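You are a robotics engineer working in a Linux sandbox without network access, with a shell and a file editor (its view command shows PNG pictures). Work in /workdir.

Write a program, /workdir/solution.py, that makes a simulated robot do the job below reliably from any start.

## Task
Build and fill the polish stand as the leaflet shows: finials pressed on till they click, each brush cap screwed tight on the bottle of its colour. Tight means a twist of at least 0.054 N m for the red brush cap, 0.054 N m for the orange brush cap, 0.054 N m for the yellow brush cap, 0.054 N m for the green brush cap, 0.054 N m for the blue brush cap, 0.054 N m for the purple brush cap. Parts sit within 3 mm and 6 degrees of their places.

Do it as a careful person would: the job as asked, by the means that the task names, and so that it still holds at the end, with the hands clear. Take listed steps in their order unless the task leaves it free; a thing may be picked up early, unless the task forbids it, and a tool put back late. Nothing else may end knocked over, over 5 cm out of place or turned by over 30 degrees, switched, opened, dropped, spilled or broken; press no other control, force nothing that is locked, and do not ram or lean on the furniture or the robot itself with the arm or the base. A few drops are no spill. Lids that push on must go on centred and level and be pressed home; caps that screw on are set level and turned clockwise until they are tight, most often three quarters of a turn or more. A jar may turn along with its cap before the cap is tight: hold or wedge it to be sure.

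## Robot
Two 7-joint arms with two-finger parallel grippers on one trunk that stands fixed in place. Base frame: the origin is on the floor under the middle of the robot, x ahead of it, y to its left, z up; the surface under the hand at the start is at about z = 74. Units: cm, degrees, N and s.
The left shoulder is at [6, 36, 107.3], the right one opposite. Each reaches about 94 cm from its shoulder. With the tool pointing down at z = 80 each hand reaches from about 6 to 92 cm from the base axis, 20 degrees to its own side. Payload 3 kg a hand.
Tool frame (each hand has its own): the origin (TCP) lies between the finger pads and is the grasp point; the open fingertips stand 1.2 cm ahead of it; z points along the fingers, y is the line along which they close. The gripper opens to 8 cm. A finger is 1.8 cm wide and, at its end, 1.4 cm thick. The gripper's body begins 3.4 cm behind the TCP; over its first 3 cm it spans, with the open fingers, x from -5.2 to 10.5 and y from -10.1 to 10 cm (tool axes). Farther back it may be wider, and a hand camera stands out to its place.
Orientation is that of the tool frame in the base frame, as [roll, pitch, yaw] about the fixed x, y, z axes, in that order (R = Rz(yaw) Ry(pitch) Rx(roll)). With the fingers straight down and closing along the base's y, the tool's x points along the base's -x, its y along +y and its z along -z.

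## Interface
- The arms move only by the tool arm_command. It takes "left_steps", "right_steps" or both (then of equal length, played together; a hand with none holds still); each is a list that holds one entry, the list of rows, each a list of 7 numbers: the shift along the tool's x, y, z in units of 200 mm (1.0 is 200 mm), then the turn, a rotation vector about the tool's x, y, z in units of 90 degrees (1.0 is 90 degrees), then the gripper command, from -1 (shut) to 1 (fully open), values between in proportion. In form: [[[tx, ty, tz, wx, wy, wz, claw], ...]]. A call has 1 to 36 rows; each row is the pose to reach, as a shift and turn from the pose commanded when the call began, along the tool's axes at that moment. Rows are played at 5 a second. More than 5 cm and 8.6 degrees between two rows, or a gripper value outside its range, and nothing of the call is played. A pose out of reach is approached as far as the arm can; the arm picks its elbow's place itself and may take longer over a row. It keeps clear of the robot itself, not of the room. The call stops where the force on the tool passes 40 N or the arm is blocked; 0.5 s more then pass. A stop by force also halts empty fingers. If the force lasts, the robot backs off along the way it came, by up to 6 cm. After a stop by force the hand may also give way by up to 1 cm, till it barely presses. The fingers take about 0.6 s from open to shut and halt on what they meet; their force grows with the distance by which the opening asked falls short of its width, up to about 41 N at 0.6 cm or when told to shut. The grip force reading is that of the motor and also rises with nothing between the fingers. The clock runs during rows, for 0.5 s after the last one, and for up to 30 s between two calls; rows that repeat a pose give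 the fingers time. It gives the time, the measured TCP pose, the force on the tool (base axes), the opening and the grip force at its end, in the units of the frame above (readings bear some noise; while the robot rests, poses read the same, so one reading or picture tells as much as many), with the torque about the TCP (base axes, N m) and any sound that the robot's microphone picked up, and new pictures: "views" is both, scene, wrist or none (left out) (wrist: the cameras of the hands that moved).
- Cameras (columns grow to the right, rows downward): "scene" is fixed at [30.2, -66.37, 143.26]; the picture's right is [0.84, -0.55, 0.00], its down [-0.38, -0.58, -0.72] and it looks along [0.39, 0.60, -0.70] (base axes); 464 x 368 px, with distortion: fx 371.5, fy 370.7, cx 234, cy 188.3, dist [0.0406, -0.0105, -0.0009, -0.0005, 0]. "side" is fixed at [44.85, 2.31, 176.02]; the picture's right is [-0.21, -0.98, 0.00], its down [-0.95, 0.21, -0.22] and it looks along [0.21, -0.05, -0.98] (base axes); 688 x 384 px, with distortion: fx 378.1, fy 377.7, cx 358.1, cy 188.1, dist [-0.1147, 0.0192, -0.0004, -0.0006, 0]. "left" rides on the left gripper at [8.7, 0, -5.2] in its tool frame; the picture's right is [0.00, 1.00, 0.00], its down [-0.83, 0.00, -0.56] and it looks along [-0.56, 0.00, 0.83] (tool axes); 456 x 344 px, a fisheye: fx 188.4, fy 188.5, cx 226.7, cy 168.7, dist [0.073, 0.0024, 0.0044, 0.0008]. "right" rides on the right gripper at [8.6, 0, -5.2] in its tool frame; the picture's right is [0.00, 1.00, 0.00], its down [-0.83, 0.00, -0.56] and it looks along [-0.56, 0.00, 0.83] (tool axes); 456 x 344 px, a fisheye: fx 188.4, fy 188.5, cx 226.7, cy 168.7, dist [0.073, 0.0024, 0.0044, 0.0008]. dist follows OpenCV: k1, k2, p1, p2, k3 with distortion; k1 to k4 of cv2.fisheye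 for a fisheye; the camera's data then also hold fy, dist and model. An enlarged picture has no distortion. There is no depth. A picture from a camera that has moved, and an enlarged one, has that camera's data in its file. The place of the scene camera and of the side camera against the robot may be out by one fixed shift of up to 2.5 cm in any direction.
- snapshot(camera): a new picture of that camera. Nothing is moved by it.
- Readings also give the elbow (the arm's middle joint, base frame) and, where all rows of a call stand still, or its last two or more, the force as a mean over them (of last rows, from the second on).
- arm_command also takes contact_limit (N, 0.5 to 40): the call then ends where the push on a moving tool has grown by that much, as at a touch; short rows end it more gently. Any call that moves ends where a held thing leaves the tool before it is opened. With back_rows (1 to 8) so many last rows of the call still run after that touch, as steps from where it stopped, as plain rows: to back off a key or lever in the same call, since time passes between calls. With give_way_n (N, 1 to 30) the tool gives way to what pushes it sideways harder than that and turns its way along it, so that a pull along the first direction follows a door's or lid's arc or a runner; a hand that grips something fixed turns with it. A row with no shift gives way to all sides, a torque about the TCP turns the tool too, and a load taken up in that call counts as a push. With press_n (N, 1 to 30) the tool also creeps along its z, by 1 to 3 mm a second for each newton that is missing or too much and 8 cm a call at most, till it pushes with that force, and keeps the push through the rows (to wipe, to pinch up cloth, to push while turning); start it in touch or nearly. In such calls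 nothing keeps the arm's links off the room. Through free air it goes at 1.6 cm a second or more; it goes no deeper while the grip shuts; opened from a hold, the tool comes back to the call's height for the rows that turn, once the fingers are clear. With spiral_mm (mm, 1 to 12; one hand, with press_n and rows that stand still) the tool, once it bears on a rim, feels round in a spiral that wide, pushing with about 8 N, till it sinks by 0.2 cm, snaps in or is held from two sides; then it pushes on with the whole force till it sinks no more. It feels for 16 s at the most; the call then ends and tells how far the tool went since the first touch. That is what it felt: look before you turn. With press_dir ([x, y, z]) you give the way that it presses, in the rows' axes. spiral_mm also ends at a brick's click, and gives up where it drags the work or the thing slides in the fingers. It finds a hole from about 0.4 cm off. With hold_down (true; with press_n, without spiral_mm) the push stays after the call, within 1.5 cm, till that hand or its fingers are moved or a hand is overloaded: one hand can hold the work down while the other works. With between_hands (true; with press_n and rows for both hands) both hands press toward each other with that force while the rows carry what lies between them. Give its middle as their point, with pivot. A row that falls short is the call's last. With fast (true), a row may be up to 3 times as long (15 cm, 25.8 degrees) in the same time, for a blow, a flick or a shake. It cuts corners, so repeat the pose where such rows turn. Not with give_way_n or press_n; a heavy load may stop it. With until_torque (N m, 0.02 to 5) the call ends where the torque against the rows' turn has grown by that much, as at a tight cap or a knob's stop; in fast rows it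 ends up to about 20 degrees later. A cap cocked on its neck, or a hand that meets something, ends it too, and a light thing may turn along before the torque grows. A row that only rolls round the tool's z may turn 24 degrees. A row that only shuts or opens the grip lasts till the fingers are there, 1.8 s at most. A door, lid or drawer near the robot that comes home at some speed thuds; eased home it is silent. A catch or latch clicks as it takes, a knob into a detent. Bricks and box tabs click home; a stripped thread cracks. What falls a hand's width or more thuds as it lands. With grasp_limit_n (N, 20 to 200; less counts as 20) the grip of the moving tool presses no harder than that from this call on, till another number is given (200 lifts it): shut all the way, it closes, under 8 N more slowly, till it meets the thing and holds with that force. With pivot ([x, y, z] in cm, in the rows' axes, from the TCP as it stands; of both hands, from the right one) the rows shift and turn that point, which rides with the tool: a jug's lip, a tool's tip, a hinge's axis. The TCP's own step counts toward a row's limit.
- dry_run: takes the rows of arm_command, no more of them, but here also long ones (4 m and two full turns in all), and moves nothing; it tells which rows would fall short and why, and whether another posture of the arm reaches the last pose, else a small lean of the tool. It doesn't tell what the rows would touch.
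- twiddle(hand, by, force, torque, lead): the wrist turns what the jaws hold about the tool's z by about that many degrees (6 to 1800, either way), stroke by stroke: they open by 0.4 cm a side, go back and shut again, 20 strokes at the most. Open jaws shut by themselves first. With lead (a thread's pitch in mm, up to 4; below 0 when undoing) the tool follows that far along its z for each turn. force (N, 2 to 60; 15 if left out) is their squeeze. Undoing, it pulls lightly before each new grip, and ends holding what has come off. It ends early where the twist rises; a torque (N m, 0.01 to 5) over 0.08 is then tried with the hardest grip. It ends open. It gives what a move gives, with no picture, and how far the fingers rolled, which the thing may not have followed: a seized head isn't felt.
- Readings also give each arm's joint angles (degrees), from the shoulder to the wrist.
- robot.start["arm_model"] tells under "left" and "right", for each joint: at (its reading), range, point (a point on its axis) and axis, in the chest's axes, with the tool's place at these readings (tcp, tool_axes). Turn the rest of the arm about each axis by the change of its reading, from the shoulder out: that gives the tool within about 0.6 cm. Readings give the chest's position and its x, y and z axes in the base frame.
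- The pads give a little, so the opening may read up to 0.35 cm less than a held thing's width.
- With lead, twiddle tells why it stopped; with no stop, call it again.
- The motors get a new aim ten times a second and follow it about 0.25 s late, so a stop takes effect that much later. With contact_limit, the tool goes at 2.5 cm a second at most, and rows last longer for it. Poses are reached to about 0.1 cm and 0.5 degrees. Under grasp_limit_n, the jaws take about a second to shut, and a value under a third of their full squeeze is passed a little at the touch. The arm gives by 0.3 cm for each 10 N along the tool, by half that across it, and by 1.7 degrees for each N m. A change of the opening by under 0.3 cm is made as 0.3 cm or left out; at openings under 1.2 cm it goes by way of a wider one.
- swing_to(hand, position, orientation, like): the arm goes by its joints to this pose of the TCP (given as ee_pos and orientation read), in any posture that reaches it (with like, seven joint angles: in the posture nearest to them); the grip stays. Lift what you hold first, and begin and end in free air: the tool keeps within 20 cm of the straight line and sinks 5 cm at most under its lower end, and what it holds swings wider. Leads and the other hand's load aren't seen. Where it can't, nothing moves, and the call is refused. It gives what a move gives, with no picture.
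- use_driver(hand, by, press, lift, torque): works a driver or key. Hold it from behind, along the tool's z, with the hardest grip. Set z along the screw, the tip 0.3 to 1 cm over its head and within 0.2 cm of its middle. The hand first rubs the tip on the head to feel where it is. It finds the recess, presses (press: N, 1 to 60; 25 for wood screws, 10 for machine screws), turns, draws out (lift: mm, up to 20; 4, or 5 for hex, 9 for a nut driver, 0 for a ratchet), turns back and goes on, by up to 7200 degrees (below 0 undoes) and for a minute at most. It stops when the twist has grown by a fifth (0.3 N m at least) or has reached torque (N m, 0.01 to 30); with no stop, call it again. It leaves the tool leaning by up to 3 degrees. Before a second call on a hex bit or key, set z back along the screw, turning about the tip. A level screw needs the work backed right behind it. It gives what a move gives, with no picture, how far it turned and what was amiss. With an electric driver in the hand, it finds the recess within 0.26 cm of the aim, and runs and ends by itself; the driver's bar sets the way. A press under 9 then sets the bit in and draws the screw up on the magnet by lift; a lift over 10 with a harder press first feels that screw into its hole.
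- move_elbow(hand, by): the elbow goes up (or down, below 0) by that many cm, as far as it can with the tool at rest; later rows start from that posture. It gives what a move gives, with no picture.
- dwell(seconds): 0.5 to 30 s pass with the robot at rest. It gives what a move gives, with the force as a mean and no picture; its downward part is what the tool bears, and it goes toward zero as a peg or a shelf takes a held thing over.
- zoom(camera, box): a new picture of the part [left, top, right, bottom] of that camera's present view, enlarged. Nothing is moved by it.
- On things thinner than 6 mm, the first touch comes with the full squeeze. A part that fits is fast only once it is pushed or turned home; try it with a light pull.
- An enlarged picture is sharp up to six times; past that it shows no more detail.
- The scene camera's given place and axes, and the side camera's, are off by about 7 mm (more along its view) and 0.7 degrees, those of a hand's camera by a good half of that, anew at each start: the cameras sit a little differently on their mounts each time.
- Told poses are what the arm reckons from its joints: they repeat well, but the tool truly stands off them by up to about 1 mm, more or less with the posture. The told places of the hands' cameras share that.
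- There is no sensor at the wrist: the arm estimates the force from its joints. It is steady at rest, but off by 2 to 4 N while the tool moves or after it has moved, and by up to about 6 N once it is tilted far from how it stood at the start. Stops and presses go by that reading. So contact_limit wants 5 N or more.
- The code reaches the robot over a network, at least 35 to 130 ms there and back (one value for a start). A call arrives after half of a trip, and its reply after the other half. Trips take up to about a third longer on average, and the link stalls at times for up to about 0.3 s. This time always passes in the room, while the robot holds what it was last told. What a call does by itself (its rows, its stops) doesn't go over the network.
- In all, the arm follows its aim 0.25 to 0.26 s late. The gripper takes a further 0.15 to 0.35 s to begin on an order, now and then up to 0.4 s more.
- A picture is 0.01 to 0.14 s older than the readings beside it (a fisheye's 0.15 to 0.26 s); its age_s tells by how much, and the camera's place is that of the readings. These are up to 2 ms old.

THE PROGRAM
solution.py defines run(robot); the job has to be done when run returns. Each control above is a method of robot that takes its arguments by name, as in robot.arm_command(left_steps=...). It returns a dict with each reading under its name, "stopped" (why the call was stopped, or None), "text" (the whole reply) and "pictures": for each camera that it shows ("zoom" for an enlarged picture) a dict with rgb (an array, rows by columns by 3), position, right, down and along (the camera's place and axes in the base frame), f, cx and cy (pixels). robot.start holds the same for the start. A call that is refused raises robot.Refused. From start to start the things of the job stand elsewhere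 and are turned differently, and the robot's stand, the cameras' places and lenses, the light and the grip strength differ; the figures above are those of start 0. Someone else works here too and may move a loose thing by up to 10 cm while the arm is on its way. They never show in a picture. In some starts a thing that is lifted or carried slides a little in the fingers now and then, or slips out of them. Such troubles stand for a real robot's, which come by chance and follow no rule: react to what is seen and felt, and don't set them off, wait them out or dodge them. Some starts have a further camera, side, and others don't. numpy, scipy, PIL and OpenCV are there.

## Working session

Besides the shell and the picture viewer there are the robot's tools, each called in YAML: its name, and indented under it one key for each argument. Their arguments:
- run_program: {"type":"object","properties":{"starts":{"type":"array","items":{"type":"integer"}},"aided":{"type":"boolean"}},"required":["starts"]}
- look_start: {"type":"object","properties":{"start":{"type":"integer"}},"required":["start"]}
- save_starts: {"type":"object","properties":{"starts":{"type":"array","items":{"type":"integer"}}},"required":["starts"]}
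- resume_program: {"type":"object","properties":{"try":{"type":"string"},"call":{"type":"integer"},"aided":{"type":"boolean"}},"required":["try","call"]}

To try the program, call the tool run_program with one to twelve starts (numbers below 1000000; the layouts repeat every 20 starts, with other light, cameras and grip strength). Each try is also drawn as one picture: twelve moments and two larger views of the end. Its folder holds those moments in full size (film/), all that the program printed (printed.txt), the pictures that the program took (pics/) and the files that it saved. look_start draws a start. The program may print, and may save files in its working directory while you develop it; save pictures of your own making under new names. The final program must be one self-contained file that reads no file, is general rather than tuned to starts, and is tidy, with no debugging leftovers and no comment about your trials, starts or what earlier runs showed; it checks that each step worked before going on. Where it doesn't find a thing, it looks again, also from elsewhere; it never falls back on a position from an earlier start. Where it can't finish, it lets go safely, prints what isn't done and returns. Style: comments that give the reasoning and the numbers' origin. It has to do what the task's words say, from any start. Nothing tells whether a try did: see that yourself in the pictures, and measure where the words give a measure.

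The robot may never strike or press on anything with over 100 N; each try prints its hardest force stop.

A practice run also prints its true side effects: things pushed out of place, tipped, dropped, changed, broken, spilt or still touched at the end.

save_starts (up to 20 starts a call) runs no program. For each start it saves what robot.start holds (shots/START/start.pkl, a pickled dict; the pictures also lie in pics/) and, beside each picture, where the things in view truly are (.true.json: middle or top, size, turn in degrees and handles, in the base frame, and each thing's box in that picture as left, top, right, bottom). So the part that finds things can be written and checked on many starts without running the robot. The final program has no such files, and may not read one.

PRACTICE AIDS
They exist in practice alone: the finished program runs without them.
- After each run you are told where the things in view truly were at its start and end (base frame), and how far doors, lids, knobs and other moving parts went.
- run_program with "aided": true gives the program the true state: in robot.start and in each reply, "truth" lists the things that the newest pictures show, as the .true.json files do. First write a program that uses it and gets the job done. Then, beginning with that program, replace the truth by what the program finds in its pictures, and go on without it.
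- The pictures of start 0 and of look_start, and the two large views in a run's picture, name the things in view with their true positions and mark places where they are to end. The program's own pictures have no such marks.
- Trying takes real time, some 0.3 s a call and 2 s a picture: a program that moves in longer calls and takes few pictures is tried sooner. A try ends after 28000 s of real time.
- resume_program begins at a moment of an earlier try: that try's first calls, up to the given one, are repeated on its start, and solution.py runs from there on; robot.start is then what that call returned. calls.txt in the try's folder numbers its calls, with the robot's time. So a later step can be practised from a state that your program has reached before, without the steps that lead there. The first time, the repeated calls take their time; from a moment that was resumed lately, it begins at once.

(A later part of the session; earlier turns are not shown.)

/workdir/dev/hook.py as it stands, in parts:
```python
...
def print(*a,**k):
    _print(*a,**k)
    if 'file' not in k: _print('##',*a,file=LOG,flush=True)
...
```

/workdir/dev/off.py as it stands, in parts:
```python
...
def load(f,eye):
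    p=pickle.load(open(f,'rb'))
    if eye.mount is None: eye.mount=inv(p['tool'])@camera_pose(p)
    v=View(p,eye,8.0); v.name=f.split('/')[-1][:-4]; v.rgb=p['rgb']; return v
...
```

```bash
cd /workdir; cat src/i_job.py
```

```text
# ----------------------------------------------------------------------------------------------
# Taking things and setting them down.
# ----------------------------------------------------------------------------------------------


class Place(collections.namedtuple("Place", "base seat depth")):
    """Where a thing is to go: its base (None for the table), its pose on that, and how far it has
    to be lowered from the first touch."""

    @property
    def T(self):
        return self.seat if self.base is None else self.base.T @ self.seat

    def tool(self, arm, height):
        """The tool pose that holds the arm's load this high over its seat."""
        return shift(z=height) @ self.T @ inv(arm.grip)

    def misfit(self, thing):
        """How far the worst corner of a thing is over or under its seat."""
        return abs(thing.corners() - thing.corners(self.T))[:, 2].max()


SEATED = 0.3  # the task's 3 mm
NUDGES = ((0, 0), (0, 0), (0.08, 0), (-0.08, 0), (0, 0.08), (0, -0.08))  # about the parts' play


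class Hands(Scene):

    def obstacles(self, thing):
        return Obstacles([other for other in self.things if other is not thing])

    def stand(self):
        """The parts that make up the stand's frame so far."""
        return [self.slab] + [t for t in self.riders(self.slab) if t.kind in ("riser", "bar")]

    def confirm(self, arm, thing):
        """Looks whether a thing is where it is thought to be, and measures it there."""
        views = [arm.look(thing.corners(), 25)]
        evidence, T = weigh(views, thing, self.things, near(thing, thing.T))
        note("confirm", thing.name, evidence, vec(inv(thing.T) @ T))
        if evidence < PRESENT:
            thing.tried.clear()  # no grasp is to blame
            raise Missing(thing)
        self.move_to(thing, T)
        self.measure(arm, views, [thing])

    def approach(self, arm, thing, grasp):
        """Brings the open fingers round a thing, after a last look at it from just above."""
        self.use(arm).set_gap(grasp.width + OPEN_BY)
        aside = shift(y=-8 * (thing is self.sign))  # seen edge on, it could be anywhere along its length
        arm.travel(shift(z=6) @ thing.T @ aside @ grasp.pose, self.things)
        self.confirm(arm, thing)
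        arm.go(shift(z=3.5) @ thing.T @ grasp.pose, 1.0, rest=0, contact_limit=10)
        arm.go(thing.T @ grasp.pose, 0.4, rest=2, contact_limit=10)

    def pick(self, thing, move):
        arm, grasp = move.arm, move.grasp
        note("plan", thing.name, move.arm.side, vec(move.grasp.pose), move.cost)
        thing.tried[arm, move.index] += 1
        self.approach(arm, thing, grasp)
        arm.set_gap(0)
        if abs(arm.gap - grasp.width) > min(0.4, grasp.width / 2):
            raise Missing(thing, "is not between the fingers")
        # While it still stands on its base its height is known, which makes this the best moment
        # to measure how it lies in the fingers.
        self.measure(arm, [arm.look(thing.corners())], [thing])
        arm.held, arm.grip, thing.base = thing, inv(arm.tool) @ thing.T, None
        note("grip", vec(arm.grip @ grasp.pose))
        arm.go(shift(z=5.5) @ arm.sag @ arm.aim, 0.8)  # that clears a bottle, known or not

    def look_at_load(self, arm, also=()):
        """Takes pictures of the load and finds out whether it has slid or swung between the pads.
        The sign is edge on to its own hand's camera, so the other hand looks as well."""
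        thing = arm.held
        views = [arm.look([*thing.corners(), *also])]
        tool = views[0].tool
        if thing is self.sign:
            views.append(self.other(arm).look(thing.corners()))

        def between_pads(trial):
            return Freedom(tool, (0.3, 0.05, 0.3, 0.4, 4, 0.4), [trial])

        def weighed(slides):
            starts = [tool @ shift(x, 0, z) @ turn(swing * Y) @ arm.grip for x, z, swing in slides]
            return weigh(views, thing, self.things, starts, between_pads, (0.25, 0.18, 0.12, 0.08))

        evidence, T = weighed([(0, 0, 0)])
        note("in hand", evidence, vec(inv(tool) @ T @ inv(arm.grip)))
        if evidence < 0.85:
            slides = grid(spread(-1, 1, 0.5), spread(-1.5, 1.5, 0.5), (0, -3, 3, -7, 7))
            evidence, T = weighed(sorted(slides, key=lambda s: norm(s / (1, 1, 12))))
            note("slid?", evidence, vec(inv(tool) @ T @ inv(arm.grip)))
        if evidence < PRESENT:
            raise Setback(f"the {thing.name} has shifted in the fingers")
        # A small difference is more likely the fit's own error, which the next fit keeps down.
        if abs(thing.corners(T) - thing.corners(tool @ arm.grip)).max() > 0.15:
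            arm.grip, thing.T = inv(tool) @ T, T
        return views[0]

    def aim_at(self, arm, place):
        """Measures the load and the place in the same pictures, so that the camera's own errors
        fall out of the difference."""
        thing = arm.held
        mouth = grid((-1.5, 1.5), (-1.5, 1.5), place.depth + thing.shape.corners()[..., 2].min())
        views, bases = [self.look_at_load(arm, apply(place.T, mouth))], []
        if place.base is not None:
            bases = [place.base]
            if place.base not in (self.rack, self.holder):
                bases = list(dict.fromkeys(self.stand() + bases))
            views.insert(0, arm.look(bases[0].corners()))
            self.measure(arm, views, bases, (0.5, 0.3, 0.2))
        support = self.measure(arm, views, bases + [thing] * (thing is not self.sign))
        if bases and share_found({base: support[base] for base in bases}) < 0.55:  # 0.75 and up is usual
            raise Missing(bases[0])

    def lower(self, arm, place, nudge):
        """Lowers the load into its place: gently at the rim, more firmly once it is guided."""
        def tool(height):
            return shift(*nudge) @ place.tool(arm, height)

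        arm.go(tool(place.depth + 0.4), 0.3, rest=2)
        note("hover", vec(inv(place.T) @ arm.held.T))
        stopped = arm.line(tool(max(place.depth - 0.6, 0)), 0.1, contact_limit=8)
        note("entry", vec(inv(place.T) @ arm.held.T), stopped)
        for _ in range(3):
            if 0.15 < arm.held.T[2, 3] - place.T[2, 3] < place.depth - 0.4:
                arm.line(tool(0), 0.25, contact_limit=18)
                note("deep", vec(inv(place.T) @ arm.held.T))

    def slot_in(self, arm, place):
        """The slot is only 0.1 wider and longer than the sign, which also hides it. So the corner
        under the hand goes in first, well inside the slot's length; it is drawn against the
        slot's end, and then the other corner is let down."""
        end = math.copysign(1, inv(arm.grip)[0, 3])
        corner = shift(end * SIGN_HALF)

        def tool(depth, inward, lean):
            leaning = corner @ turn(end * lean * Y) @ inv(corner)
            return place.T @ shift(-end * inward, across, place.depth - depth) @ leaning @ inv(arm.grip)

        for across in (0, -0.07, 0.07, -0.14, 0.14, -0.21, 0.21):
            arm.go(tool(-0.6, 0.8, 7), 0.3, rest=2)
            stopped = arm.line(tool(0.8, 0.8, 7), 0.12, contact_limit=8)
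            note("peck", across, vec(inv(tool(0.8, 0.8, 7) @ arm.grip @ corner) @ arm.held.T @ corner), stopped)
            if arm.tool[2, 3] < tool(0.5, 0.8, 7)[2, 3]:
                # Drawing 0.6 too far keeps the corner at the end; the sign gives way in the pads.
                # Turning back 2.2 degrees too far then makes up for that at the hand's height.
                arm.go(tool(0.8, -0.6, 7), 0.2)
                for lean in (5, 3, 1, -1, -2.2):
                    arm.go(tool(0.8, -0.6, lean), 0.15, rest=0)
                note("level", vec(inv(place.T) @ arm.held.T))
                arm.line(tool(place.depth, -0.6, -2.2), 0.15, rest=2, contact_limit=10)
                note("down", vec(inv(place.T) @ arm.held.T))
                break

    def watch(self, arm, place):
        """Sets a hand where it sees the face of the sign at a place, if the other arm leaves room."""
        for distance, angle in ((34, 35), (36, 55), (44, 45), (44, 65), (52, 60)):
            T = arm.within_reach(arm.facing(apply(place.T, 10 * Z), distance, yaw_of(place.T) + 90 - angle * arm.sign, 10))
            if arm.can_reach([T]):
                return arm.travel(T, self.things)

    def suited(self, arm, place):
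        """The place with its seat turned as suits the hand that holds the load, or None."""
        spin, cost = best_spin(arm, arm.held, place.T, inv(arm.grip), arm.gap + LET_GO_BY, self.obstacles(arm.held))
        return place._replace(seat=place.seat @ spin) if cost < math.inf else None

    def put(self, arm, place):
        """Brings the load to its place and lets it go there, once it is seen to be down."""
        thing = self.use(arm).held
        for nudge in NUDGES:
            place = self.suited(arm, place)
            if place is None:
                raise Setback(f"the {thing.name} cannot be set down as it is held")
            arm.travel(place.tool(arm, place.depth + 1.5), self.things)
            if thing is self.sign:
                self.watch(self.other(arm), place)
            self.aim_at(arm, place)
            if thing is self.sign:
                self.slot_in(arm, place)
            else:
                self.lower(arm, place, nudge)
            if arm.held.T[2, 3] - place.T[2, 3] < 0.7:  # it may only have given way in the pads
                self.look_at_load(arm)
                note("misfit", place.misfit(thing))
                if place.misfit(thing) < SEATED + 0.1:
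                    arm.held, thing.T, thing.base = None, place.T, place.base
                    return self.let_go(arm)
            arm.go(shift(z=place.depth + 1.5 - thing.T[2, 3] + place.T[2, 3]) @ arm.tool, 0.4, rest=3)
        raise Setback(f"the {thing.name} does not go in")

    def let_go(self, arm):
        arm.held = None
        arm.set_gap(arm.gap + LET_GO_BY)
        arm.go(shift(z=5) @ arm.sag @ arm.aim, 1.0, rest=3)

    def is_seated(self, views, thing, T):
        """Whether a thing shows at this pose on the stand. Its hole or post leaves it no way
        sideways, so that what offset there is tells its height."""
        def rising(trial):
            return Freedom(T, (0.04, 0.04, 0.5, 0.3, 1.0, 0.3), [trial])

        evidence, seen = weigh(views, thing, self.things, [T], rising, (0.3, 0.2, 0.12))
        note("seated", thing.name, evidence, vec(inv(T) @ seen))
        return evidence > PRESENT and abs(thing.corners(seen) - thing.corners(T)).max() < SEATED

    def check_seat(self, arm, thing):
        views = [arm.look(thing.corners(), 40)]
        self.measure(arm, views, [t for t in self.stand() if t is not thing], (0.3, 0.2, 0.12, 0.08))
        return self.is_seated(views, thing, thing.T)

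    def spare_spots(self, thing):
        """Where a thing can be left for a while, the handiest first."""
        if thing is self.sign:
            return [Place(self.holder, shift(z=HOLDER_FLOOR), HOLDER_HEIGHT - HOLDER_FLOOR)]
        others = [other for other in self.things if other is not thing]
        if thing.kind == "cap":
            spots = [Place(self.rack, shift(RACK_PITCH * (k - 2.5), 0, RACK_HEIGHT), STEM) for k in range(6)]
            spots = [s for s in spots if all(norm((s.T - t.T)[:3, 3]) > 2 for t in others if t.kind == "cap")]
        else:
            obstacles = Obstacles(others)
            spots = [Place(None, shift(x, y, TABLE) @ turn(90 * Z), 0) for x, y in grid(spread(42, 78, 4), spread(-48, 32, 4))]
            spots = [s for s in spots if obstacles.room(thing.shape, shift(z=3) @ s.T) > 2.9
                     and np.linalg.norm(obstacles.cloud[:, :2] - s.T[:2, 3], axis=1).min() > 6]
        return sorted(spots, key=lambda s: norm(s.T[:2, 3] - (54, 0)))

    def feasible(self, arm, tools):
        """Whether the arm gets to these poses, coming from above and leaving that way."""
        if all(T[2, 2] < -0.85 for T in tools):  # within 30 degrees of upright, strain is right
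            return True
        return self.use(arm).can_reach([shift(z=z) @ T for T in tools for z in (6, 0, 6)])

    def plan(self, thing, start, end, things=None):
        """The easiest move that takes a thing from one pose to another, or None."""
        options = moves(self.arms, thing, start, end, things or self.things)
        return next((move for move in options if self.feasible(move.arm, move.tools)), None)

    def fetch(self, thing, place):
        """Takes a thing into a hand that can bring it to its place. Gives that arm."""
        move = self.plan(thing, thing.T, place.T)
        if move is None:
            (self.draw_nearer if thing.base is self.holder else self.relay)(thing, place)
            move = self.plan(thing, thing.T, place.T)
        if move is None:
            raise Setback(f"neither hand can bring the {thing.name} to its place")
        self.pick(thing, move)
        return move.arm

    def relay(self, thing, place):
        """Hands a thing on by way of a spot that both arms reach."""
        options = []
        for spot in self.spare_spots(thing)[:8]:
            first = self.plan(thing, thing.T, spot.T)
            second = first and self.plan(thing, spot.T, place.T)
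            if second:
                options.append((first.cost + second.cost, first, spot))
        if options:
            _, move, spot = min(options, key=lambda option: option[0])
            note("relay", thing.name, move.arm.side, vec(spot.seat))
            self.pick(thing, move)
            self.put(move.arm, spot)

    def nearer_poses(self, sign, place):
        """Poses of the sign from which a hand can take it to its place, the best first. They keep
        within 3.8 cm and 26 degrees of where it first stood; the task allows the holder 5 and 30."""
        sign.home = sign.T if sign.home is None else sign.home
        others = [thing for thing in self.things if thing not in (sign, self.holder)]
        obstacles, options = Obstacles(others), []
        for arm, (pull, angle) in itertools.product(self.arms, grid(spread(0, 3.8, 2), spread(-26, 26, 6.5))):
            way = unit((arm.shoulder - sign.home[:3, 3]) * (1, 1, 0))
            end = pose(pull * way) @ sign.home @ turn(angle * Z)
            if obstacles.room(self.holder.shape, shift(z=1) @ end) > 0.5:
                move = next(moves([arm], sign, end, place.T, others), None)
                if move:
                    options.append((move.cost + (pull / 4) ** 2 + (angle / 26) ** 2, end))
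        for _, end in sorted(options, key=lambda option: option[0]):
            if self.plan(sign, end, place.T, others):
                yield end

    def askew_grasp(self, sign, end):
        """The arm that can shut its fingers on the sign least askew and bring it to a pose, its
        tool pose to begin with, and the grasp that it then has. None if there is none."""
        everything = Obstacles(self.things)
        others = Obstacles([thing for thing in self.things if thing not in (sign, self.holder)])
        for skew, arm, grasp, roll in itertools.product(sorted(range(-56, 57, 4), key=abs), self.arms,
                                                        grasps("sign"), (180, 0)):
            held = grasp.pose @ turn(roll * Z)
            point = pose((sign.T @ held)[:3, 3])
            askew = point @ turn(skew * Z) @ inv(point) @ sign.T
            tools = [askew @ held, end @ held]
            if (abs(skew) >= 8 * sign.tried[arm, "askew"]
                    and hand_cost(arm, tools[0], 5.5, everything) + hand_cost(arm, tools[1], 2, others) < math.inf
                    and others.room(self.holder.shape, shift(z=1) @ askew) > 0.5 and self.feasible(arm, tools)):
                note("draw", arm.side, vec(held), skew, vec(inv(sign.T) @ end))
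                return arm, tools[0], held
        return None

    def draw_nearer(self, sign, place):
        """The fingers have to lie along the sign's faces, which leaves a far sign out of reach.
        Fingers that come at it askew do reach it: they turn it with its light holder as they shut,
        and then draw both nearer."""
        for end in itertools.islice(self.nearer_poses(sign, place), 8):
            found = self.askew_grasp(sign, end)
            if found:
                arm, tool, held = found
                sign.tried[arm, "askew"] += 1
                self.approach(arm, sign, Grasp(inv(sign.T) @ tool, 5.5 - OPEN_BY, 0))
                for gap in (2.8, 2.4, 2.0, 1.6, 1.25, 0):  # by steps, so that the holder slides and does not rock
                    arm.set_gap(gap)
                self.move_to(self.holder, arm.tool @ inv(held) @ inv(sign.T) @ self.holder.T)
                for T in arm.path(arm.tool, end @ held, 1.0):
                    arm.go(T, 0.25, rest=0)
                self.move_to(self.holder, end @ inv(sign.T) @ self.holder.T)
                return self.let_go(arm)
```

```bash
cd /workdir; cat src/j_steps.py src/h_scene.py
```

```text
# ----------------------------------------------------------------------------------------------
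# The job.
# ----------------------------------------------------------------------------------------------

CAP_RESTS, CAP_TIGHT = 4.08, 3.63  # the height of a cap's rim over its bottle's foot
TWIST = 0.14  # N m; 0.054 is asked for, and the wrist's reading wavers by up to 0.06
LEAD = 3  # mm a turn: a cap sinks by 0.45 cm in the turn and a half that it takes
ATTEMPTS = 6


class Job(Hands):

    def steps(self):
        """The leaflet's steps in their order: each part and its place. A place is worked out only
        when its turn has come, since a bar may have gone on either way round."""
        slab, (front_bar, back_bar) = self.slab, self.bars
        yield self.riser, Place(slab, shift(0, POST_Y, SLAB_HEIGHT), POST_TOP - SLAB_HEIGHT)
        yield front_bar, Place(slab, shift(0, PIN_Y, SLAB_HEIGHT), PIN_TOP - SLAB_HEIGHT)
        level = SLAB_HEIGHT + RISER_HEIGHT
        yield back_bar, Place(slab, shift(0, POST_Y, level), POST_TOP - level)
        level += BAR_HEIGHT + 0.1  # a finial comes to rest 0.1 short of its click
        for finial, x in zip(self.finials, (-POST_X, POST_X)):
            yield finial, Place(slab, shift(x, POST_Y, level), POST_TOP - level)
        for bar, row in ((back_bar, BACK_ROW), (front_bar, FRONT_ROW)):
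            for colour, x in zip(row, (-WELL_PITCH, 0, WELL_PITCH)):
                yield self.bottles[colour], Place(bar, shift(x * np.sign(bar.T[:3, 0] @ slab.T[:3, 0])), BAR_HEIGHT)
        # The front row first: a hand that turns there would strike the caps of the back row.
        for colour in ("orange", "red", "yellow", "green", "purple", "blue"):
            yield self.caps[colour], Place(self.bottles[colour], shift(z=CAP_RESTS), NECK_TOP + STEM - CAP_RESTS)
        yield self.sign, Place(slab, shift(0, SLOT_Y, SLAB_HEIGHT - SLOT_DEPTH), SLOT_DEPTH)

    def upright_over(self, thing, grasp, gap):
        """The arm that best stands over a round thing like this, and the grasp turned for it."""
        obstacles = self.obstacles(thing)
        options = []
        for arm in self.arms:
            spin, cost = best_spin(arm, thing, thing.T, grasp, gap, obstacles)
            options.append((cost + norm((arm.tool - thing.T)[:2, 3]) / 100, arm, spin @ grasp))
        cost, arm, grasp = min(options, key=lambda option: option[0])
        if cost == math.inf:
            raise Setback(f"no hand can stand upright over the {thing.name}")
        return self.use(arm), grasp

    def press_home(self, finial):
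        """Presses a finial down with the shut fingertips till it clicks, which takes about 20 N.
        The arm gives way by about 0.4 cm for each 10 N, so each step adds about 5 N."""
        def clicked():
            return sum(arm.clicks for arm in self.arms) > self.finials.index(finial)

        arm, grasp = self.upright_over(finial, shift(z=FINIAL_HEIGHT + 1.2) @ DOWN, 0)
        arm.travel(shift(z=3) @ finial.T @ grasp, self.things)
        arm.set_gap(0)
        for depth in np.arange(0, 2.5, 0.2):
            if clicked() or arm.force[2] > 30:
                break
            arm.line(shift(z=-depth) @ finial.T @ grasp, 0.3)
        arm.go(shift(z=5) @ finial.T @ grasp, 0.8)
        if not clicked():
            raise Setback("the finial did not click")
        finial.T = shift(z=-0.1) @ finial.T

    def tighten(self, cap):
        """Screws down a cap that rests on its bottle's thread. The square well holds the bottle."""
        grasp = min(grasps("cap"), key=lambda g: g.cost)
        arm, turned = self.upright_over(cap, grasp.pose, grasp.width + OPEN_BY)
        self.approach(arm, cap, grasp._replace(pose=turned))
        for _ in range(4):  # the last go proves the one before: a tight cap turns no more
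            stopped = arm.twiddle(by=720, torque=TWIST, lead=LEAD)
            tight = "twist" in (stopped or "") and arm.reading["fingers rolled"] < 25
            if tight:
                break
        cap.T = cap.base.T @ shift(z=CAP_TIGHT)
        self.let_go(arm)
        if not tight:
            raise Setback(f"the {cap.name} is not tight")
        if not self.check_seat(arm, cap):
            # It has bound part way, so it is cocked: undone, it settles level on the thread.
            self.approach(arm, cap, grasp._replace(pose=inv(cap.T) @ shift(z=-4.8) @ arm.tool))
            arm.twiddle(by=-720, lead=-LEAD)
            cap.T = cap.base.T @ shift(z=CAP_RESTS)
            raise Setback(f"the {cap.name} did not run down its thread")

    def install(self, thing, place):
        """One step of the leaflet, taken up from wherever the last attempt has left it."""
        if thing.base is not place.base:
            arm = next((arm for arm in self.arms if arm.held), None) or self.fetch(thing, place)
            self.put(arm, place)
            if thing is self.sign:
                arm = self.use(self.other(arm))
                self.watch(arm, place)
            if not self.check_seat(arm, thing):
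                thing.base = None
                raise Missing(thing, "does not sit in its place")
        if thing.kind == "finial":
            self.press_home(thing)
        elif thing.kind == "cap":
            self.tighten(thing)

    def set_aside(self, arm):
        """Gets rid of a load: upright on a spare spot if it can, else gently as it hangs."""
        thing = arm.held
        spots = self.spare_spots(thing)
        for spot in [spot for spot in spots[:12] if self.suited(arm, spot)][:1]:
            try:
                return self.put(arm, spot)
            except Setback as setback:
                print(f"Setting the {thing.name} aside: {setback}.")
        if self.use(arm).held:
            free = min(self.spare_spots(self.riser if thing is self.sign else self.bottles["red"]),
                       key=lambda spot: norm((spot.T - thing.T)[:2, 3]))
            arm.travel(pose((*(free.T - thing.T)[:2, 3], TABLE + 4 - thing.corners()[:, 2].min())) @ arm.tool, self.things)
            arm.line(shift(z=-6) @ arm.tool, 0.2, contact_limit=6)
            self.let_go(arm)
        raise Missing(thing, "had to be put down")

    def recover(self, thing, place, setback):
        """Gets the hands clear after a setback and finds out how things stand now."""
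        for arm in self.arms:
            if arm.tool[2, 3] < TABLE + 24:
                if not arm.held:
                    arm.set_gap(arm.gap + LET_GO_BY)
                arm.line(shift(z=4) @ arm.tool, 0.6, rest=3, contact_limit=15)
            if arm.held and not isinstance(setback, Missing):
                self.set_aside(arm)
        lost = setback.thing if isinstance(setback, Missing) else thing

        def found(views):
            if lost is thing and thing.base is None and self.is_seated(views, thing, place.T):
                thing.T, thing.base = place.T, place.base  # it fell into its place
                return True
            if lost.T is None:
                self.find_in(views, lost)
                return lost.T is not None
            return self.relocate(views, lost)

        views = self.hunt(lost, found)
        note("found", lost.name, vec(lost.T))
        for other in self.things:  # what else is loose may have been moved too
            if other.base is None and other.kind in ("riser", "bar", "bottle", "finial") and other is not thing:
                if 0 < weigh(views, other, self.things, [other.T])[0] < PRESENT:
                    note("also", other.name, self.relocate(views, other), vec(other.T))

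    def persist(self, thing, place):
        """Does a step, looking again and trying anew after each setback."""
        setback = Missing(thing) if thing.T is None else None
        for _ in range(ATTEMPTS):
            try:
                if setback:
                    self.recover(thing, place, setback)
                return self.install(thing, place)
            except Setback as new:
                print(f"Setback at the {thing.name}: {new}.")
                setback = new
        raise setback

    def withdraw(self):
        """Leaves both hands empty and well above the table."""
        for arm in self.arms:
            try:
                if arm.held:
                    self.set_aside(arm)
            except Setback as setback:
                print(f"While letting go: {setback}.")
            arm.line(shift(z=max(0, TABLE + 32 - arm.tool[2, 3])) @ arm.tool, 2.0)


def run(robot):
    job = Job(robot)
    done = []
    try:
        job.survey()
        for thing, place in job.steps():
            job.persist(thing, place)
            done.append(thing)
        print("The stand is built and filled.")
    except Setback as setback:
        parts = [job.riser, *job.bars, *job.finials, *job.bottles.values(), *job.caps.values(), job.sign]
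        print(f"Giving up: {setback}. Not done: {', '.join(p.name for p in parts if p not in done)}.")
    job.withdraw()

# ----------------------------------------------------------------------------------------------
# Keeping track of where things are.
# ----------------------------------------------------------------------------------------------

FRONT_ROW, BACK_ROW = ("red", "orange", "yellow"), ("green", "blue", "purple")  # from the left
COLOURS = FRONT_ROW + BACK_ROW
WORK_AREA = (36, 102, -66, 50)  # the part of the table that the hands can get at
COARSE = (0.5, 0.3, 0.2, 0.12, 0.08, 0.05)  # reaches for a fit that starts half a cm off

# The turns to try in a search. Sign and leaflet face the robot more or less.
TURNS = dict(bottle=np.arange(0, 90, 15), finial=[0], knob=[0], board=np.arange(-150, -29, 6),
             leaflet=np.arange(-140, -39, 5))


def seek_standing(views, thing, things, height=TABLE):
    """Looks for a thing that stands at this height. Gives its pose, or None."""
    kind, hidden = thing.kind, 0
    if kind == "cap":
        kind = "knob"
    elif kind == "sign":
        kind, hidden = "board", HOLDER_HEIGHT - HOLDER_FLOOR
    rest = shift(z=0.3) @ turn(-30 * X) if kind == "leaflet" else shift(z=hidden)
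    rests = [(shift(z=height) @ rest, TURNS.get(kind, np.arange(-180, 0, 5)))]
    others = [other for other in things if other is not thing]
    T = search(views, Thing(kind, thing.colour), others, rests, WORK_AREA)
    return None if T is None else T @ shift(z=-hidden)


def seek_lying(views, thing, things, height=TABLE):
    """Looks for a thing that has fallen on its side. Gives its pose, or None."""
    centre, half = thing.shape.centres[0], thing.shape.halves[0]
    rest = shift(z=height + half[1]) @ turn(90 * X) @ pose(-centre)
    return search(views, thing, things, [(rest, np.arange(0, 360, 5 if half[0] > 5 else 15))], WORK_AREA)


class Scene:
    """The things, the two arms, and the looking that keeps the poses true."""

    def __init__(self, robot):
        self.right, self.left = self.arms = Arm(robot, "right"), Arm(robot, "left")
        self.slab, self.leaflet = Thing("slab", "white"), Thing("leaflet", "white")
        self.sign, self.holder, self.rack = Thing("sign", "black"), Thing("holder", None), Thing("rack", None)
        self.riser = Thing("riser", "black")
        self.bars = [Thing("bar", "brown", "well bar") for _ in range(2)]
        self.bottles = {c: Thing("bottle", c, c + " bottle") for c in COLOURS}
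        self.caps = {c: Thing("cap", c, c + " cap") for c in COLOURS}
        self.finials = [Thing("finial", "brass") for _ in range(2)]
        # In the order of finding them: big things first, so that no small one is seen in them.
        self.all = [self.slab, self.leaflet, self.sign, self.holder, self.riser, *self.bars,
                    *self.bottles.values(), *self.caps.values(), self.rack, *self.finials]

    @property
    def things(self):
        return [thing for thing in self.all if thing.T is not None]

    def riders(self, base):
        return [rider for thing in self.things if thing.base is base for rider in [thing] + self.riders(thing)]

    def move_to(self, thing, T):
        motion = T @ inv(thing.T)
        for part in [thing] + self.riders(thing):
            part.T = motion @ part.T

    def other(self, arm):
        return self.left if arm is self.right else self.right

    def use(self, arm):
        """Takes the other arm out of the way, to its own side of the table."""
        other = self.other(arm)
        aside = shift(46, 52 * other.sign, TABLE + 32) @ tool_down()
        if norm(other.told[:3, 3] - aside[:3, 3]) > 2:
            other.travel(aside, self.things)
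        return arm

    def overlook(self, arm, y, x=57.7, tilt=0):
        """A wide picture from above, from a height that clears everything on the table."""
        self.use(arm).travel(arm.within_reach(shift(x, y, TABLE + 33) @ tool_down(0, tilt)), self.things)
        return arm.picture(WIDE)

    def circle(self, arm, point, stations):
        """Pictures of a point from several sides: (distance, yaw, tilt) for each."""
        views = []
        for station in stations:
            T = arm.facing(point, *station)
            arm.travel(arm.within_reach(shift(z=max(0, TABLE + 22 - T[2, 3])) @ T), self.things)
            views.append(arm.look(point + grid((-11, 11), (-11, 11), [0])))
        return views

    def survey(self):
        """Finds everything and works out how the cameras sit on their mounts.

        A mount's error of several mm shifts all that the camera sees in a way that turns with
        the hand, so pictures of the same things from several sides give it away.
        """
        right, left = self.arms
        wide = [self.overlook(right, y) for y in (-50, -24)]
        right.table = np.median([view.image[:300] for view in wide], (0, 1, 2))
        self.find_slab(wide)
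        mounts = [Freedom(np.eye(4), [0.5] * 6, eye=arm) for arm in self.arms]
        coarse = (1.4, 1.0, 0.7, 0.5, 0.3, 0.2, 0.1)
        views = wide[1:] + self.circle(right, apply(self.slab.T, 3 * Z),
                                       ((29, 0, 0), (36, 35, 15), (29, 90, -5), (29, -80, -25)))
        trials = []
        for T in (self.slab.T, self.slab.T @ turn(180 * Z)):  # only its posts tell front from back
            self.slab.T, right.error, mounts[0].total = T, np.eye(4), np.zeros(6)
            freedoms = [mounts[0], on_table(self.slab, 1.0)]
            for count in range(1, len(views) + 1):  # one more side at a time keeps each edge within reach
                support, _ = fit(views[:count], [self.slab], self.things, freedoms, coarse)[self.slab]
            trials.append((support, self.slab.T, right.error, mounts[0].total))
        note("slab", *[t[0] for t in trials])
        _, self.slab.T, right.error, mounts[0].total = max(trials, key=lambda trial: trial[0])

        wide += [self.overlook(left, y) for y in (28, self.slab.T[1, 3] + 16)]
        left.table = np.median([view.image[:300] for view in wide[2:]], (0, 1, 2))
        fit(wide[3:], [self.slab], self.things, mounts[1:], coarse)
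        wide.append(self.overlook(left, 0, 68, 25))  # the back of the table, for what stands tall
        for thing in self.all:
            self.find_in(wide, thing)
        bottles = [b.T[:3, 3] for b in self.bottles.values() if b.T is not None] or [self.slab.T[:3, 3]]
        views += self.circle(left, np.mean(bottles, 0) + 2 * Z, ((29, 60, -25), (36, -20, 15), (29, -100, -5)))
        views += wide[:1] + wide[2:]
        subjects = [thing for thing in self.things if thing is not self.leaflet]
        freedoms = mounts + [on_table(thing) for thing in subjects]
        fit(views, subjects, self.things, freedoms, (0.5, 0.35, 0.25))
        freedoms += [Freedom(view.tool, [0.03] * 6, views=[view]) for view in views]  # each posture's sag
        fit(views, subjects, self.things, freedoms, (0.2, 0.12, 0.08, 0.05))
        for thing in self.all:
            self.find_in(views, thing)

    def find_slab(self, views):
        def loosely(thing):  # the camera's height and tilt are not known well yet
            return Freedom(pose(thing.T[:3, 3]), (0.5, 0.5, 0.5, 0.5, 0.5, 3), [thing])

        T = search(views[-1:], self.slab, [], [(shift(z=TABLE), np.arange(-180, 0, 5))], WORK_AREA, loosely)
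        if T is None:
            raise Setback("the slab is not to be seen")
        self.slab.T = shift(*T[:2, 3], TABLE) @ turn(yaw_of(T) * Z)

    def find_in(self, views, thing):
        """Looks in these pictures for a thing whose place is not known."""
        if thing.T is not None or thing is self.holder:
            return
        if thing is self.rack:
            return self.find_rack(views)
        height = dict(cap=RACK_HEIGHT, sign=HOLDER_FLOOR).get(thing.kind, 0)
        thing.T = seek_standing(views, thing, self.things, TABLE + height)
        if thing is self.sign and thing.T is not None:
            self.holder.T, thing.base = thing.T @ shift(z=-height), self.holder

    def find_rack(self, views):
        """The rack has the table's colour, so it is found by the row of caps that stand in it."""
        caps = [cap for cap in self.caps.values() if cap.T is not None]
        if len(caps) == len(self.caps):
            points = np.array([cap.T[:2, 3] for cap in caps])
            along = np.linalg.svd(points - points.mean(0))[2][0]
            self.rack.T = shift(*points.mean(0), TABLE) @ turn(math.degrees(math.atan2(along[1], along[0])) * Z)
            for cap in caps:
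                cap.base = self.rack

    def measure(self, arm, views, subjects, reaches=(0.18, 0.12, 0.08, 0.05)):
        """Refits things, and what the hand holds, to pictures taken from about one posture."""
        freedoms = [Freedom(pose(arm.tool[:3, 3]), (0, 0, 0.05, 0.04, 0.04, 0), [arm.held] * bool(arm.held), views)]
        for thing in self.things:
            riders = self.riders(thing)
            if thing is arm.held:
                thing.T = views[-1].tool @ arm.grip
                freedoms.append(Freedom(views[-1].tool, (0.06, 0.06, 0.06, 0.4, 0.7, 0.4), [thing]))
            elif thing.base is None and any(t in subjects for t in [thing] + riders):
                freedoms.append(on_table(thing, also=riders))
            elif thing in subjects:  # it has only its play on the base
                freedoms.append(on_table(thing, 0.04, 2.0 if thing.kind == "bottle" else 0.1, riders))
        support = fit(views, subjects, self.things, freedoms, reaches)
        arm.sag = views[-1].tool @ inv(arm.told)
        if arm.held:
            arm.grip = inv(views[-1].tool) @ arm.held.T
        return support

    def relocate(self, views, thing):
        """Finds a thing anew in these pictures, and with it all that it stands on or carries.
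        Tells whether it was found."""
        root = thing
        while root.base is not None:
            root = root.base
        group = [root] + self.riders(root)
        if len(group) == 1:
            T = seek_standing(views, thing, self.things)
            T = seek_lying(views, thing, self.things) if T is None else T
            thing.T = thing.T if T is None else T
            return T is not None

        # What stands on top shows best. Where it is found, the group is turned about it till the
        # edges of all fit.
        anchor = max(group, key=lambda t: (t.kind in ("cap", "sign"), t is thing and not self.riders(t),
                                           t.kind == "bottle", t.kind == "bar", t.T[2, 3]))
        T = seek_standing(views, anchor, [t for t in self.things if t not in group], anchor.T[2, 3])
        if T is None:
            return False
        trials = [(0.6, root.T)]  # a true fit finds over 0.75 of the edges
        offset = pose(-anchor.T[:3, 3]) @ root.T
        for angle in range(-60, 61, 5):
            self.move_to(root, pose(T[:3, 3]) @ turn(angle * Z) @ offset)
            support = fit(views, group, self.things, [on_table(root, also=group[1:])], COARSE[:4])
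            trials.append((share_found(support), root.T))
        best = max(trials, key=lambda trial: trial[0])
        note("group", root.name, best[0], vec(best[1]))
        self.move_to(root, best[1])
        return best is not trials[0]

    def hunt(self, thing, found):
        """Takes pictures till found(pictures) is true: first round the thing's last place, from
        three sides, then all over the table. Gives the pictures."""
        free = [arm for arm in self.arms if not arm.held]
        point = np.r_[(self.slab if thing.T is None else thing).T[:2, 3], TABLE + 2]
        nearest = min(free, key=lambda arm: norm(point - arm.shoulder))
        stations = [(nearest, nearest.facing(point, 36, yaw * nearest.sign, tilt))
                    for yaw, tilt in ((0, -10), (-75, -15), (60, -25))]
        stations += [(arm, shift(x, y * arm.sign, TABLE + 33) @ tool_down(0, tilt)) for arm in free
                     for x, y, tilt in ((58, 0, 0), (70, 8, 25), (76, 28, 0), (58, 26, 0), (58, 52, 0), (40, 16, 0))]
        views = []
        for arm, T in stations:
            self.use(arm).travel(arm.within_reach(T), self.things)
            views.append(arm.picture(WIDE))
            if len(views) > 1 and found(views[-3:]):
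                return views
        raise Missing(thing, "is nowhere to be seen")
```

```bash
cd /workdir; cat dev/hook.py dev/full.py dev/ik.py dev/signmc.py dev/rp.py build.py; cat dev/x9.py dev/x8.py
```

```text
# ======== dev hooks ========
import pickle, base64, zlib, time, traceback
np.set_printoptions(precision=2,suppress=True,linewidth=170)
def vec(T): return np.r_[T[:3,3],turn_of(T)]
LOG=open('log.txt','w'); NP=[0]; NC=[0]
def log(*a): print(*a,file=LOG,flush=True)
def note(*a): log('  >',*[('%.2f'%x if isinstance(x,float) else x[:40] if isinstance(x,str) else x) for x in a])
_print=print
def print(*a,**k):
    _print(*a,**k)
    if 'file' not in k: _print('##',*a,file=LOG,flush=True)
STD=('time_s','left_','right_','chest','left joints','right joints')
class Spy:
    def __init__(s,r): s.r=r; s.start=r.start; s.Refused=r.Refused
    def __getattr__(s,n):
        f=getattr(s.r,n)
        def g(**k):
            NC[0]+=1
            try: r=f(**k)
            except Exception as e: log(NC[0],'EXC',n,str(e)[:300]); raise
            if n in('zoom','snapshot'):
                NP[0]+=1; p=list(r['pictures'].values())[0]
                if SAVE: pickle.dump(p,open('p%03d.pkl'%NP[0],'wb'))
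                return r
            h='left' if 'left_steps' in k or k.get('hand')=='left' else 'right'
            extra=[l for l in r['text'].split('\n') if not l.startswith(STD)]
            o={a:b for a,b in k.items() if not a.endswith('steps')}
            if h+'_ee_pos' in r: log(NC[0],'%.0f'%r['time_s'],h[0],'' if n=='arm_command' else n,len(k[h+'_steps'][0]) if h+'_steps' in k else '',o or '',r[h+'_ee_pos'],r[h+'_orientation'],'F',r[h+'_contact_force'],'g',r[h+'_finger_gap'],r[h+'_grip_force'],' | '.join(extra).replace('the force on the tool changed by as much as was asked; the commanded pose now lies on the row\'s line, as far along as the tool got','TOUCH'))
            else: log(NC[0],n,r['text'])
            return r
        return g
SAVE=True
_pic=Arm.picture
def pic(s,box):
    v=_pic(s,box); v.n=NP[0]; return v
Arm.picture=pic
def overlay(v,subjects,things,reach=2.5):
    g=v.image**(1/GAMMA); im=np.ascontiguousarray(np.clip(g[:,:,::-1]*(135/np.percentile(g,75)),0,255).astype(np.uint8))
    for t in subjects:
        P,tg,w=v.edges(t,things)
        if not len(P): continue
        _,off,d=v.match(P,tg,reach)
        for a,o,dd in zip(v.project(P),off,d): cv2.circle(im,tuple(np.round(a*16).astype(int)),12,(0,255,0) if dd>0 and abs(o)<reach*.6 else (0,0,255),-1,cv2.LINE_AA,4)
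    cv2.putText(im,str(v.n),(4,16),0,.55,(255,255,255)); return im
_measure=Scene.measure
def measure(s,arm,views,subjects,*a,**k):
    before={t:t.T.copy() for t in subjects}; grip=arm.grip if arm.held else None
    if SAVE: pickle.dump((state(s),arm.side,[(v.n,v.sag,arm.gap) for v in views],[s.all.index(t) for t in subjects if t in s.all]),open('m%03d.pkl'%views[-1].n,'wb'))
    r=_measure(s,arm,views,subjects,*a,**k)
    log('   measure',[v.n for v in views],'sag',vec(inv(arm.told)@arm.tool)[2:5],*['%s %.2f/%d %s'%(t.name,*r[t],(vec(arm.grip@inv(grip)) if t is arm.held else vec(inv(before[t])@t.T)[[0,1,5]])) for t in subjects])
    for v in views: cv2.imwrite('o%03d.jpg'%v.n,overlay(v,subjects,s.things))
    return r
Scene.measure=measure
def state(j):
    return dict(things=[(t.T,j.all.index(t.base) if t.base else None) for t in j.all],
      arms=[{k:(j.all.index(v) if k=='held' and v else {a:(b if a!='rgb' else b.shape) for a,b in v.items()} if k=='lens' else {a:b for a,b in v.items() if a not in('pictures','arm_model','truth','text')} if k=='reading' else v) for k,v in a.__dict__.items() if k!='robot'} for a in j.arms],
      extra={k:v for k,v in j.__dict__.items() if isinstance(v,(int,float,str,bool))})
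def restore(robot,st):
    class R: start=None
    j=Job.__new__(Job); init=Arm.__init__; Arm.__init__=lambda s,r,side:None; Job.__init__(j,robot); Arm.__init__=init
    for t,(T,b) in zip(j.all,st['things']): t.T=T; t.base=None if b is None else j.all[b]
    for a,d in zip(j.arms,st['arms']):
        a.clicks=0; a.__dict__.update(d); a.robot=robot; a.held=None if d['held'] is None else j.all[d['held']]; a.lens=dict(d['lens'],rgb=np.zeros(d['lens']['rgb']))
    j.__dict__.update(st['extra']); return j
def save(j,name):
    pickle.dump(state(j),open('st_%s.pkl'%name,'wb')); log('== saved',name,'call',NC[0])
def resumed(robot): return restore(Spy(robot),pickle.loads(zlib.decompress(base64.b64decode(STATE))))
def dump(j):
    for t in j.all: log('  ',t.name,None if t.T is None else (t.T[:3,3].round(2),round(yaw_of(t.T),1)))
_run=run
_persist=Job.persist
def persist(s,thing,place):
    save(s,'%02d'%len(glob.glob('st_*.pkl'))); log('==== STEP',thing.name,'cpu %.0f'%time.process_time())
    if thing is s.riser: dump(s)
    return _persist(s,thing,place)
Job.persist=persist
import glob
def run(robot):
    try: _run(Spy(robot))
    except Exception: print(traceback.format_exc()[-1500:])
"offline numeric IK on the told arm model"
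import numpy as np,pickle
from scipy.spatial.transform import Rotation as R
class Kin:
    def __init__(s,side,start=None):
        st=start or pickle.load(open('/workdir/shots/0/start.pkl','rb')); m=st['arm_model'][side]
        s.at=np.radians(m['at']); s.rng=np.radians(m['range']); s.p=np.array(m['point'])+st['chest position']; s.a=np.array(m['axis']); s.a/=np.linalg.norm(s.a,axis=1)[:,None]
        s.tcp=np.array(m['tcp'])+st['chest position']; s.R=np.array(m['tool_axes']).T
    def fk(s,q):
        N=len(q); Rm=np.tile(np.eye(3),(N,1,1)); t=np.zeros((N,3)); P=[];A=[]
        for i in range(7):
            P.append(Rm@s.p[i]+t); A.append(Rm@s.a[i])
            r=R.from_rotvec(np.outer(q[:,i]-s.at[i],s.a[i])).as_matrix()
            t=t+(Rm@(s.p[i]-r@s.p[i])[...,None])[...,0]; Rm=Rm@r
        return Rm@s.tcp+t,Rm@s.R,np.stack(P,1),np.stack(A,1)
    def solve(s,T,q,it=60,margin=0):
        q=q.copy(); lo,hi=s.rng[:,0]+np.radians(margin),s.rng[:,1]-np.radians(margin)
        for _ in range(it):
            p,Rm,P,A=s.fk(q)
            e=np.c_[(T[...,:3,3]-p)/30,R.from_matrix(T[...,:3,:3]@Rm.transpose(0,2,1)).as_rotvec()]
            J=np.concatenate([np.cross(A,p[:,None]-P)/30,A],2).transpose(0,2,1)
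            for k in range(2):
                d=(J.transpose(0,2,1)@np.linalg.solve(J@J.transpose(0,2,1)+1e-3*np.eye(6),e[...,None]))[...,0]
                blk=((q<=lo)&(d<0))|((q>=hi)&(d>0)); J=J*~blk[:,None,:]
            d*=np.minimum(1,0.3/(abs(d).max(1,keepdims=True)+1e-9)); q=np.clip(q+d,lo,hi)
        p,Rm,P,A=s.fk(q)
        return q,np.linalg.norm(T[...,:3,3]-p,axis=1)+30*R.from_matrix(T[...,:3,:3]@Rm.transpose(0,2,1)).magnitude(),P
exec(open('/workdir/dev/rp.py').read())
from tr import truth
R=[]; note=lambda *a: R.append(a)
Arm.can_reach=lambda s,p: True
Scene.use=lambda s,a:a
j=restore(None,pickle.load(open(f'runs/027_start53/st_survey.pkl','rb')))
for t in j.all:
    if t not in (j.slab,j.sign,j.holder): t.T=None
def test(sl,sg,full=True):
    j.slab.T=shift(*sl[:2],74)@turn(sl[2]*Z); j.holder.T=shift(*sg[:2],74)@turn(sg[2]*Z); j.sign.T=j.holder.T@shift(z=.4); j.sign.home=None
    place=Place(j.slab, shift(0, SLOT_Y, SLAB_HEIGHT - SLOT_DEPTH), SLOT_DEPTH)
    m=j.plan(j.sign,j.sign.T,place.T)
    if m: return 'direct %s %d %.1f'%(m.arm.side,m.index,m.cost)
    n=0
    for end in itertools.islice(j.nearer_poses(j.sign,place),8):
        n+=1
        if j.askew_grasp(j.sign,end):
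            m=j.plan(j.sign,end,place.T,[j.slab]); return 'draw %s skew %d %s then %s %d %.1f'%(R[-1][1],R[-1][3],R[-1][4][[0,1,5]],m.arm.side,m.index,m.cost)
    return 'NONE ends %d'%n
for i in (0,8,9,10,13,17):
    T={t['name']:(*t['centre'][:2],t['yaw']) for t in truth(i)}; print(i,test(T['marble slab'],T['colour sign']))
"replay helpers: loads all src and the hook, rebuilds a measure's inputs"
import sys,glob,pickle,os,time
sys.path.insert(0,'/workdir'); os.chdir('/tmp')
for f in sorted(glob.glob('/workdir/src/[a-z]*_*.py'))+['/workdir/dev/hook.py']: exec(compile(open(f).read(),f,'exec'))
SAVE=False; Scene.measure=_measure; print=_print
os.chdir('/workdir')
from mont import mont
def view_of(d,n,arm,sag=np.eye(4),gap=8.0):
    v=View(pickle.load(open(f'{d}/p{n:03d}.pkl','rb')),arm,gap); v.sag=sag; v.n=n; return v
def replay(d,n):
    st,side,vs,subj=pickle.load(open(f'{d}/m{n:03d}.pkl','rb'))
    j=restore(None,st); arm=getattr(j,side)
    return j,arm,[view_of(d,k,arm,sag,gap) for k,sag,gap in vs],[j.all[i] for i in subj]
def big(v,subjects,things,z=2,box=None):
    g=v.image**(1/GAMMA); im=np.ascontiguousarray(np.clip(g[:,:,::-1]*(150/np.percentile(g,75)),0,255).astype(np.uint8))
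    im=cv2.resize(im,None,fx=z,fy=z,interpolation=cv2.INTER_CUBIC)
    for t in subjects:
        P,tg,w=v.edges(t,things)
        if not len(P): continue
        ac,off,d=v.match(P,tg,3)
        for a,c,o,dd in zip(v.project(P),ac,off,d):
            q=lambda p:tuple(np.round(((p+.5)*z-.5)*16).astype(int))
            cv2.circle(im,q(a),16,(0,255,0) if dd>0 else (0,0,255),-1,cv2.LINE_AA,4)
            if dd>0: cv2.line(im,q(a),q(a+c*o),(255,0,255),1,cv2.LINE_AA,4)
    if box: im=im[box[1]*z:box[3]*z,box[0]*z:box[2]*z]
    return im
import sys,glob,base64,zlib
"build.py final | build.py dev [experiment.py [state.pkl]]"
src=''.join(open(f).read() for f in sorted(glob.glob('/workdir/src/[a-z]*_*.py')))
if sys.argv[1]!='final':
    src+=open('/workdir/dev/hook.py').read()
    if len(sys.argv)>3: src+='\nSTATE=%r\n'%base64.b64encode(zlib.compress(open(sys.argv[3],'rb').read()))
    if len(sys.argv)>2: src+=open(sys.argv[2]).read()
else: src=src.rstrip()+'\n'
compile(src,'solution.py','exec'); open('/workdir/solution.py','w').write(src)
def run(robot):
    j=Job(Spy(robot)); j.survey(); dump(j); save(j,'survey')
    t=j.sign; place=Place(j.slab, shift(0, SLOT_Y, SLAB_HEIGHT - SLOT_DEPTH), SLOT_DEPTH)
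    try: j.persist(t,place)
    except Exception: print(traceback.format_exc()[-600:])
    j.withdraw()
def run(robot):
    j=resumed(robot); t,place=list(j.steps())[-1]
    j.persist(t,place); j.withdraw()
```

```bash
cd /workdir; ls runs | tail -8; grep -h "dry_run" runs/030_start90/log.txt | head -8; grep "== saved" runs/030_start90/log.txt; python3 - <<'E'
import pickle,numpy as np
np.set_printoptions(precision=2,suppress=True,linewidth=170)
st=pickle.load(open('shots/0/start.pkl','rb'))
m=st['arm_model']['left']
for k,v in m.items(): print(k,np.array(v))
E
```

```text
027_start50
027_start53
028_start48
029_start60
029_start68
029_start70
030_start88
030_start90
548 dry_run every row is in reach
561 dry_run every row is in reach
574 dry_run every row is in reach
587 dry_run every row is in reach
600 dry_run every row is in reach
633 dry_run right hand would fall short: row 2 (row 2: the arm would meet the other arm; short by 10.5 cm and 6.0 degrees; no clear posture reaches the last pose from here)
634 dry_run right hand would fall short: row 2 (row 2: the arm would meet the other arm; short by 5.5 cm and 6.0 degrees; no clear posture reaches the last pose from here)
635 dry_run right hand would fall short: row 2 (row 2: the arm would meet the other arm; short by 1.4 cm and 1.0 degrees; no clear posture reaches the last pose from here; it does with the tool turned by [15.0, -2.0, 2.0] degrees about the base axes)
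== saved 00 call 27
== saved 01 call 48
== saved 02 call 68
== saved 03 call 88
== saved 04 call 119
== saved 05 call 148
== saved 06 call 169
== saved 07 call 190
== saved 08 call 243
== saved 09 call 263
== saved 10 call 283
== saved 11 call 303
== saved 12 call 335
== saved 13 call 395
== saved 14 call 425
== saved 15 call 456
== saved 16 call 486
== saved 17 call 547
at [  2.62  -0.21   1.25 129.24   0.    50.98   3.89]
range [[-164.  164.]
 [ -99.   99.]
 [-164.  164.]
 [   6.  174.]
 [-164.  164.]
 [ -33.  179.]
 [-209.  119.]]
point [[ 6.   36.    0.  ]
 [ 6.   36.    0.  ]
 [ 5.88 36.01 31.6 ]
 [14.11 35.45 31.63]
 [49.06 33.09 13.86]
 [49.06 33.09 13.86]
 [57.84 32.49  3.16]]
axis [[ 0.    0.   -1.  ]
 [ 0.05  1.    0.  ]
 [ 0.   -0.   -1.  ]
 [ 0.07  1.    0.  ]
 [-0.78  0.05  0.63]
 [ 0.07  1.    0.  ]
 [ 0.   -0.    1.  ]]
slides [False False False False False False False]
tcp [57.84 32.49 -6.84]
tool_axes [[-1. -0.  0.]
 [-0.  1.  0.]
 [-0.  0. -1.]]
```

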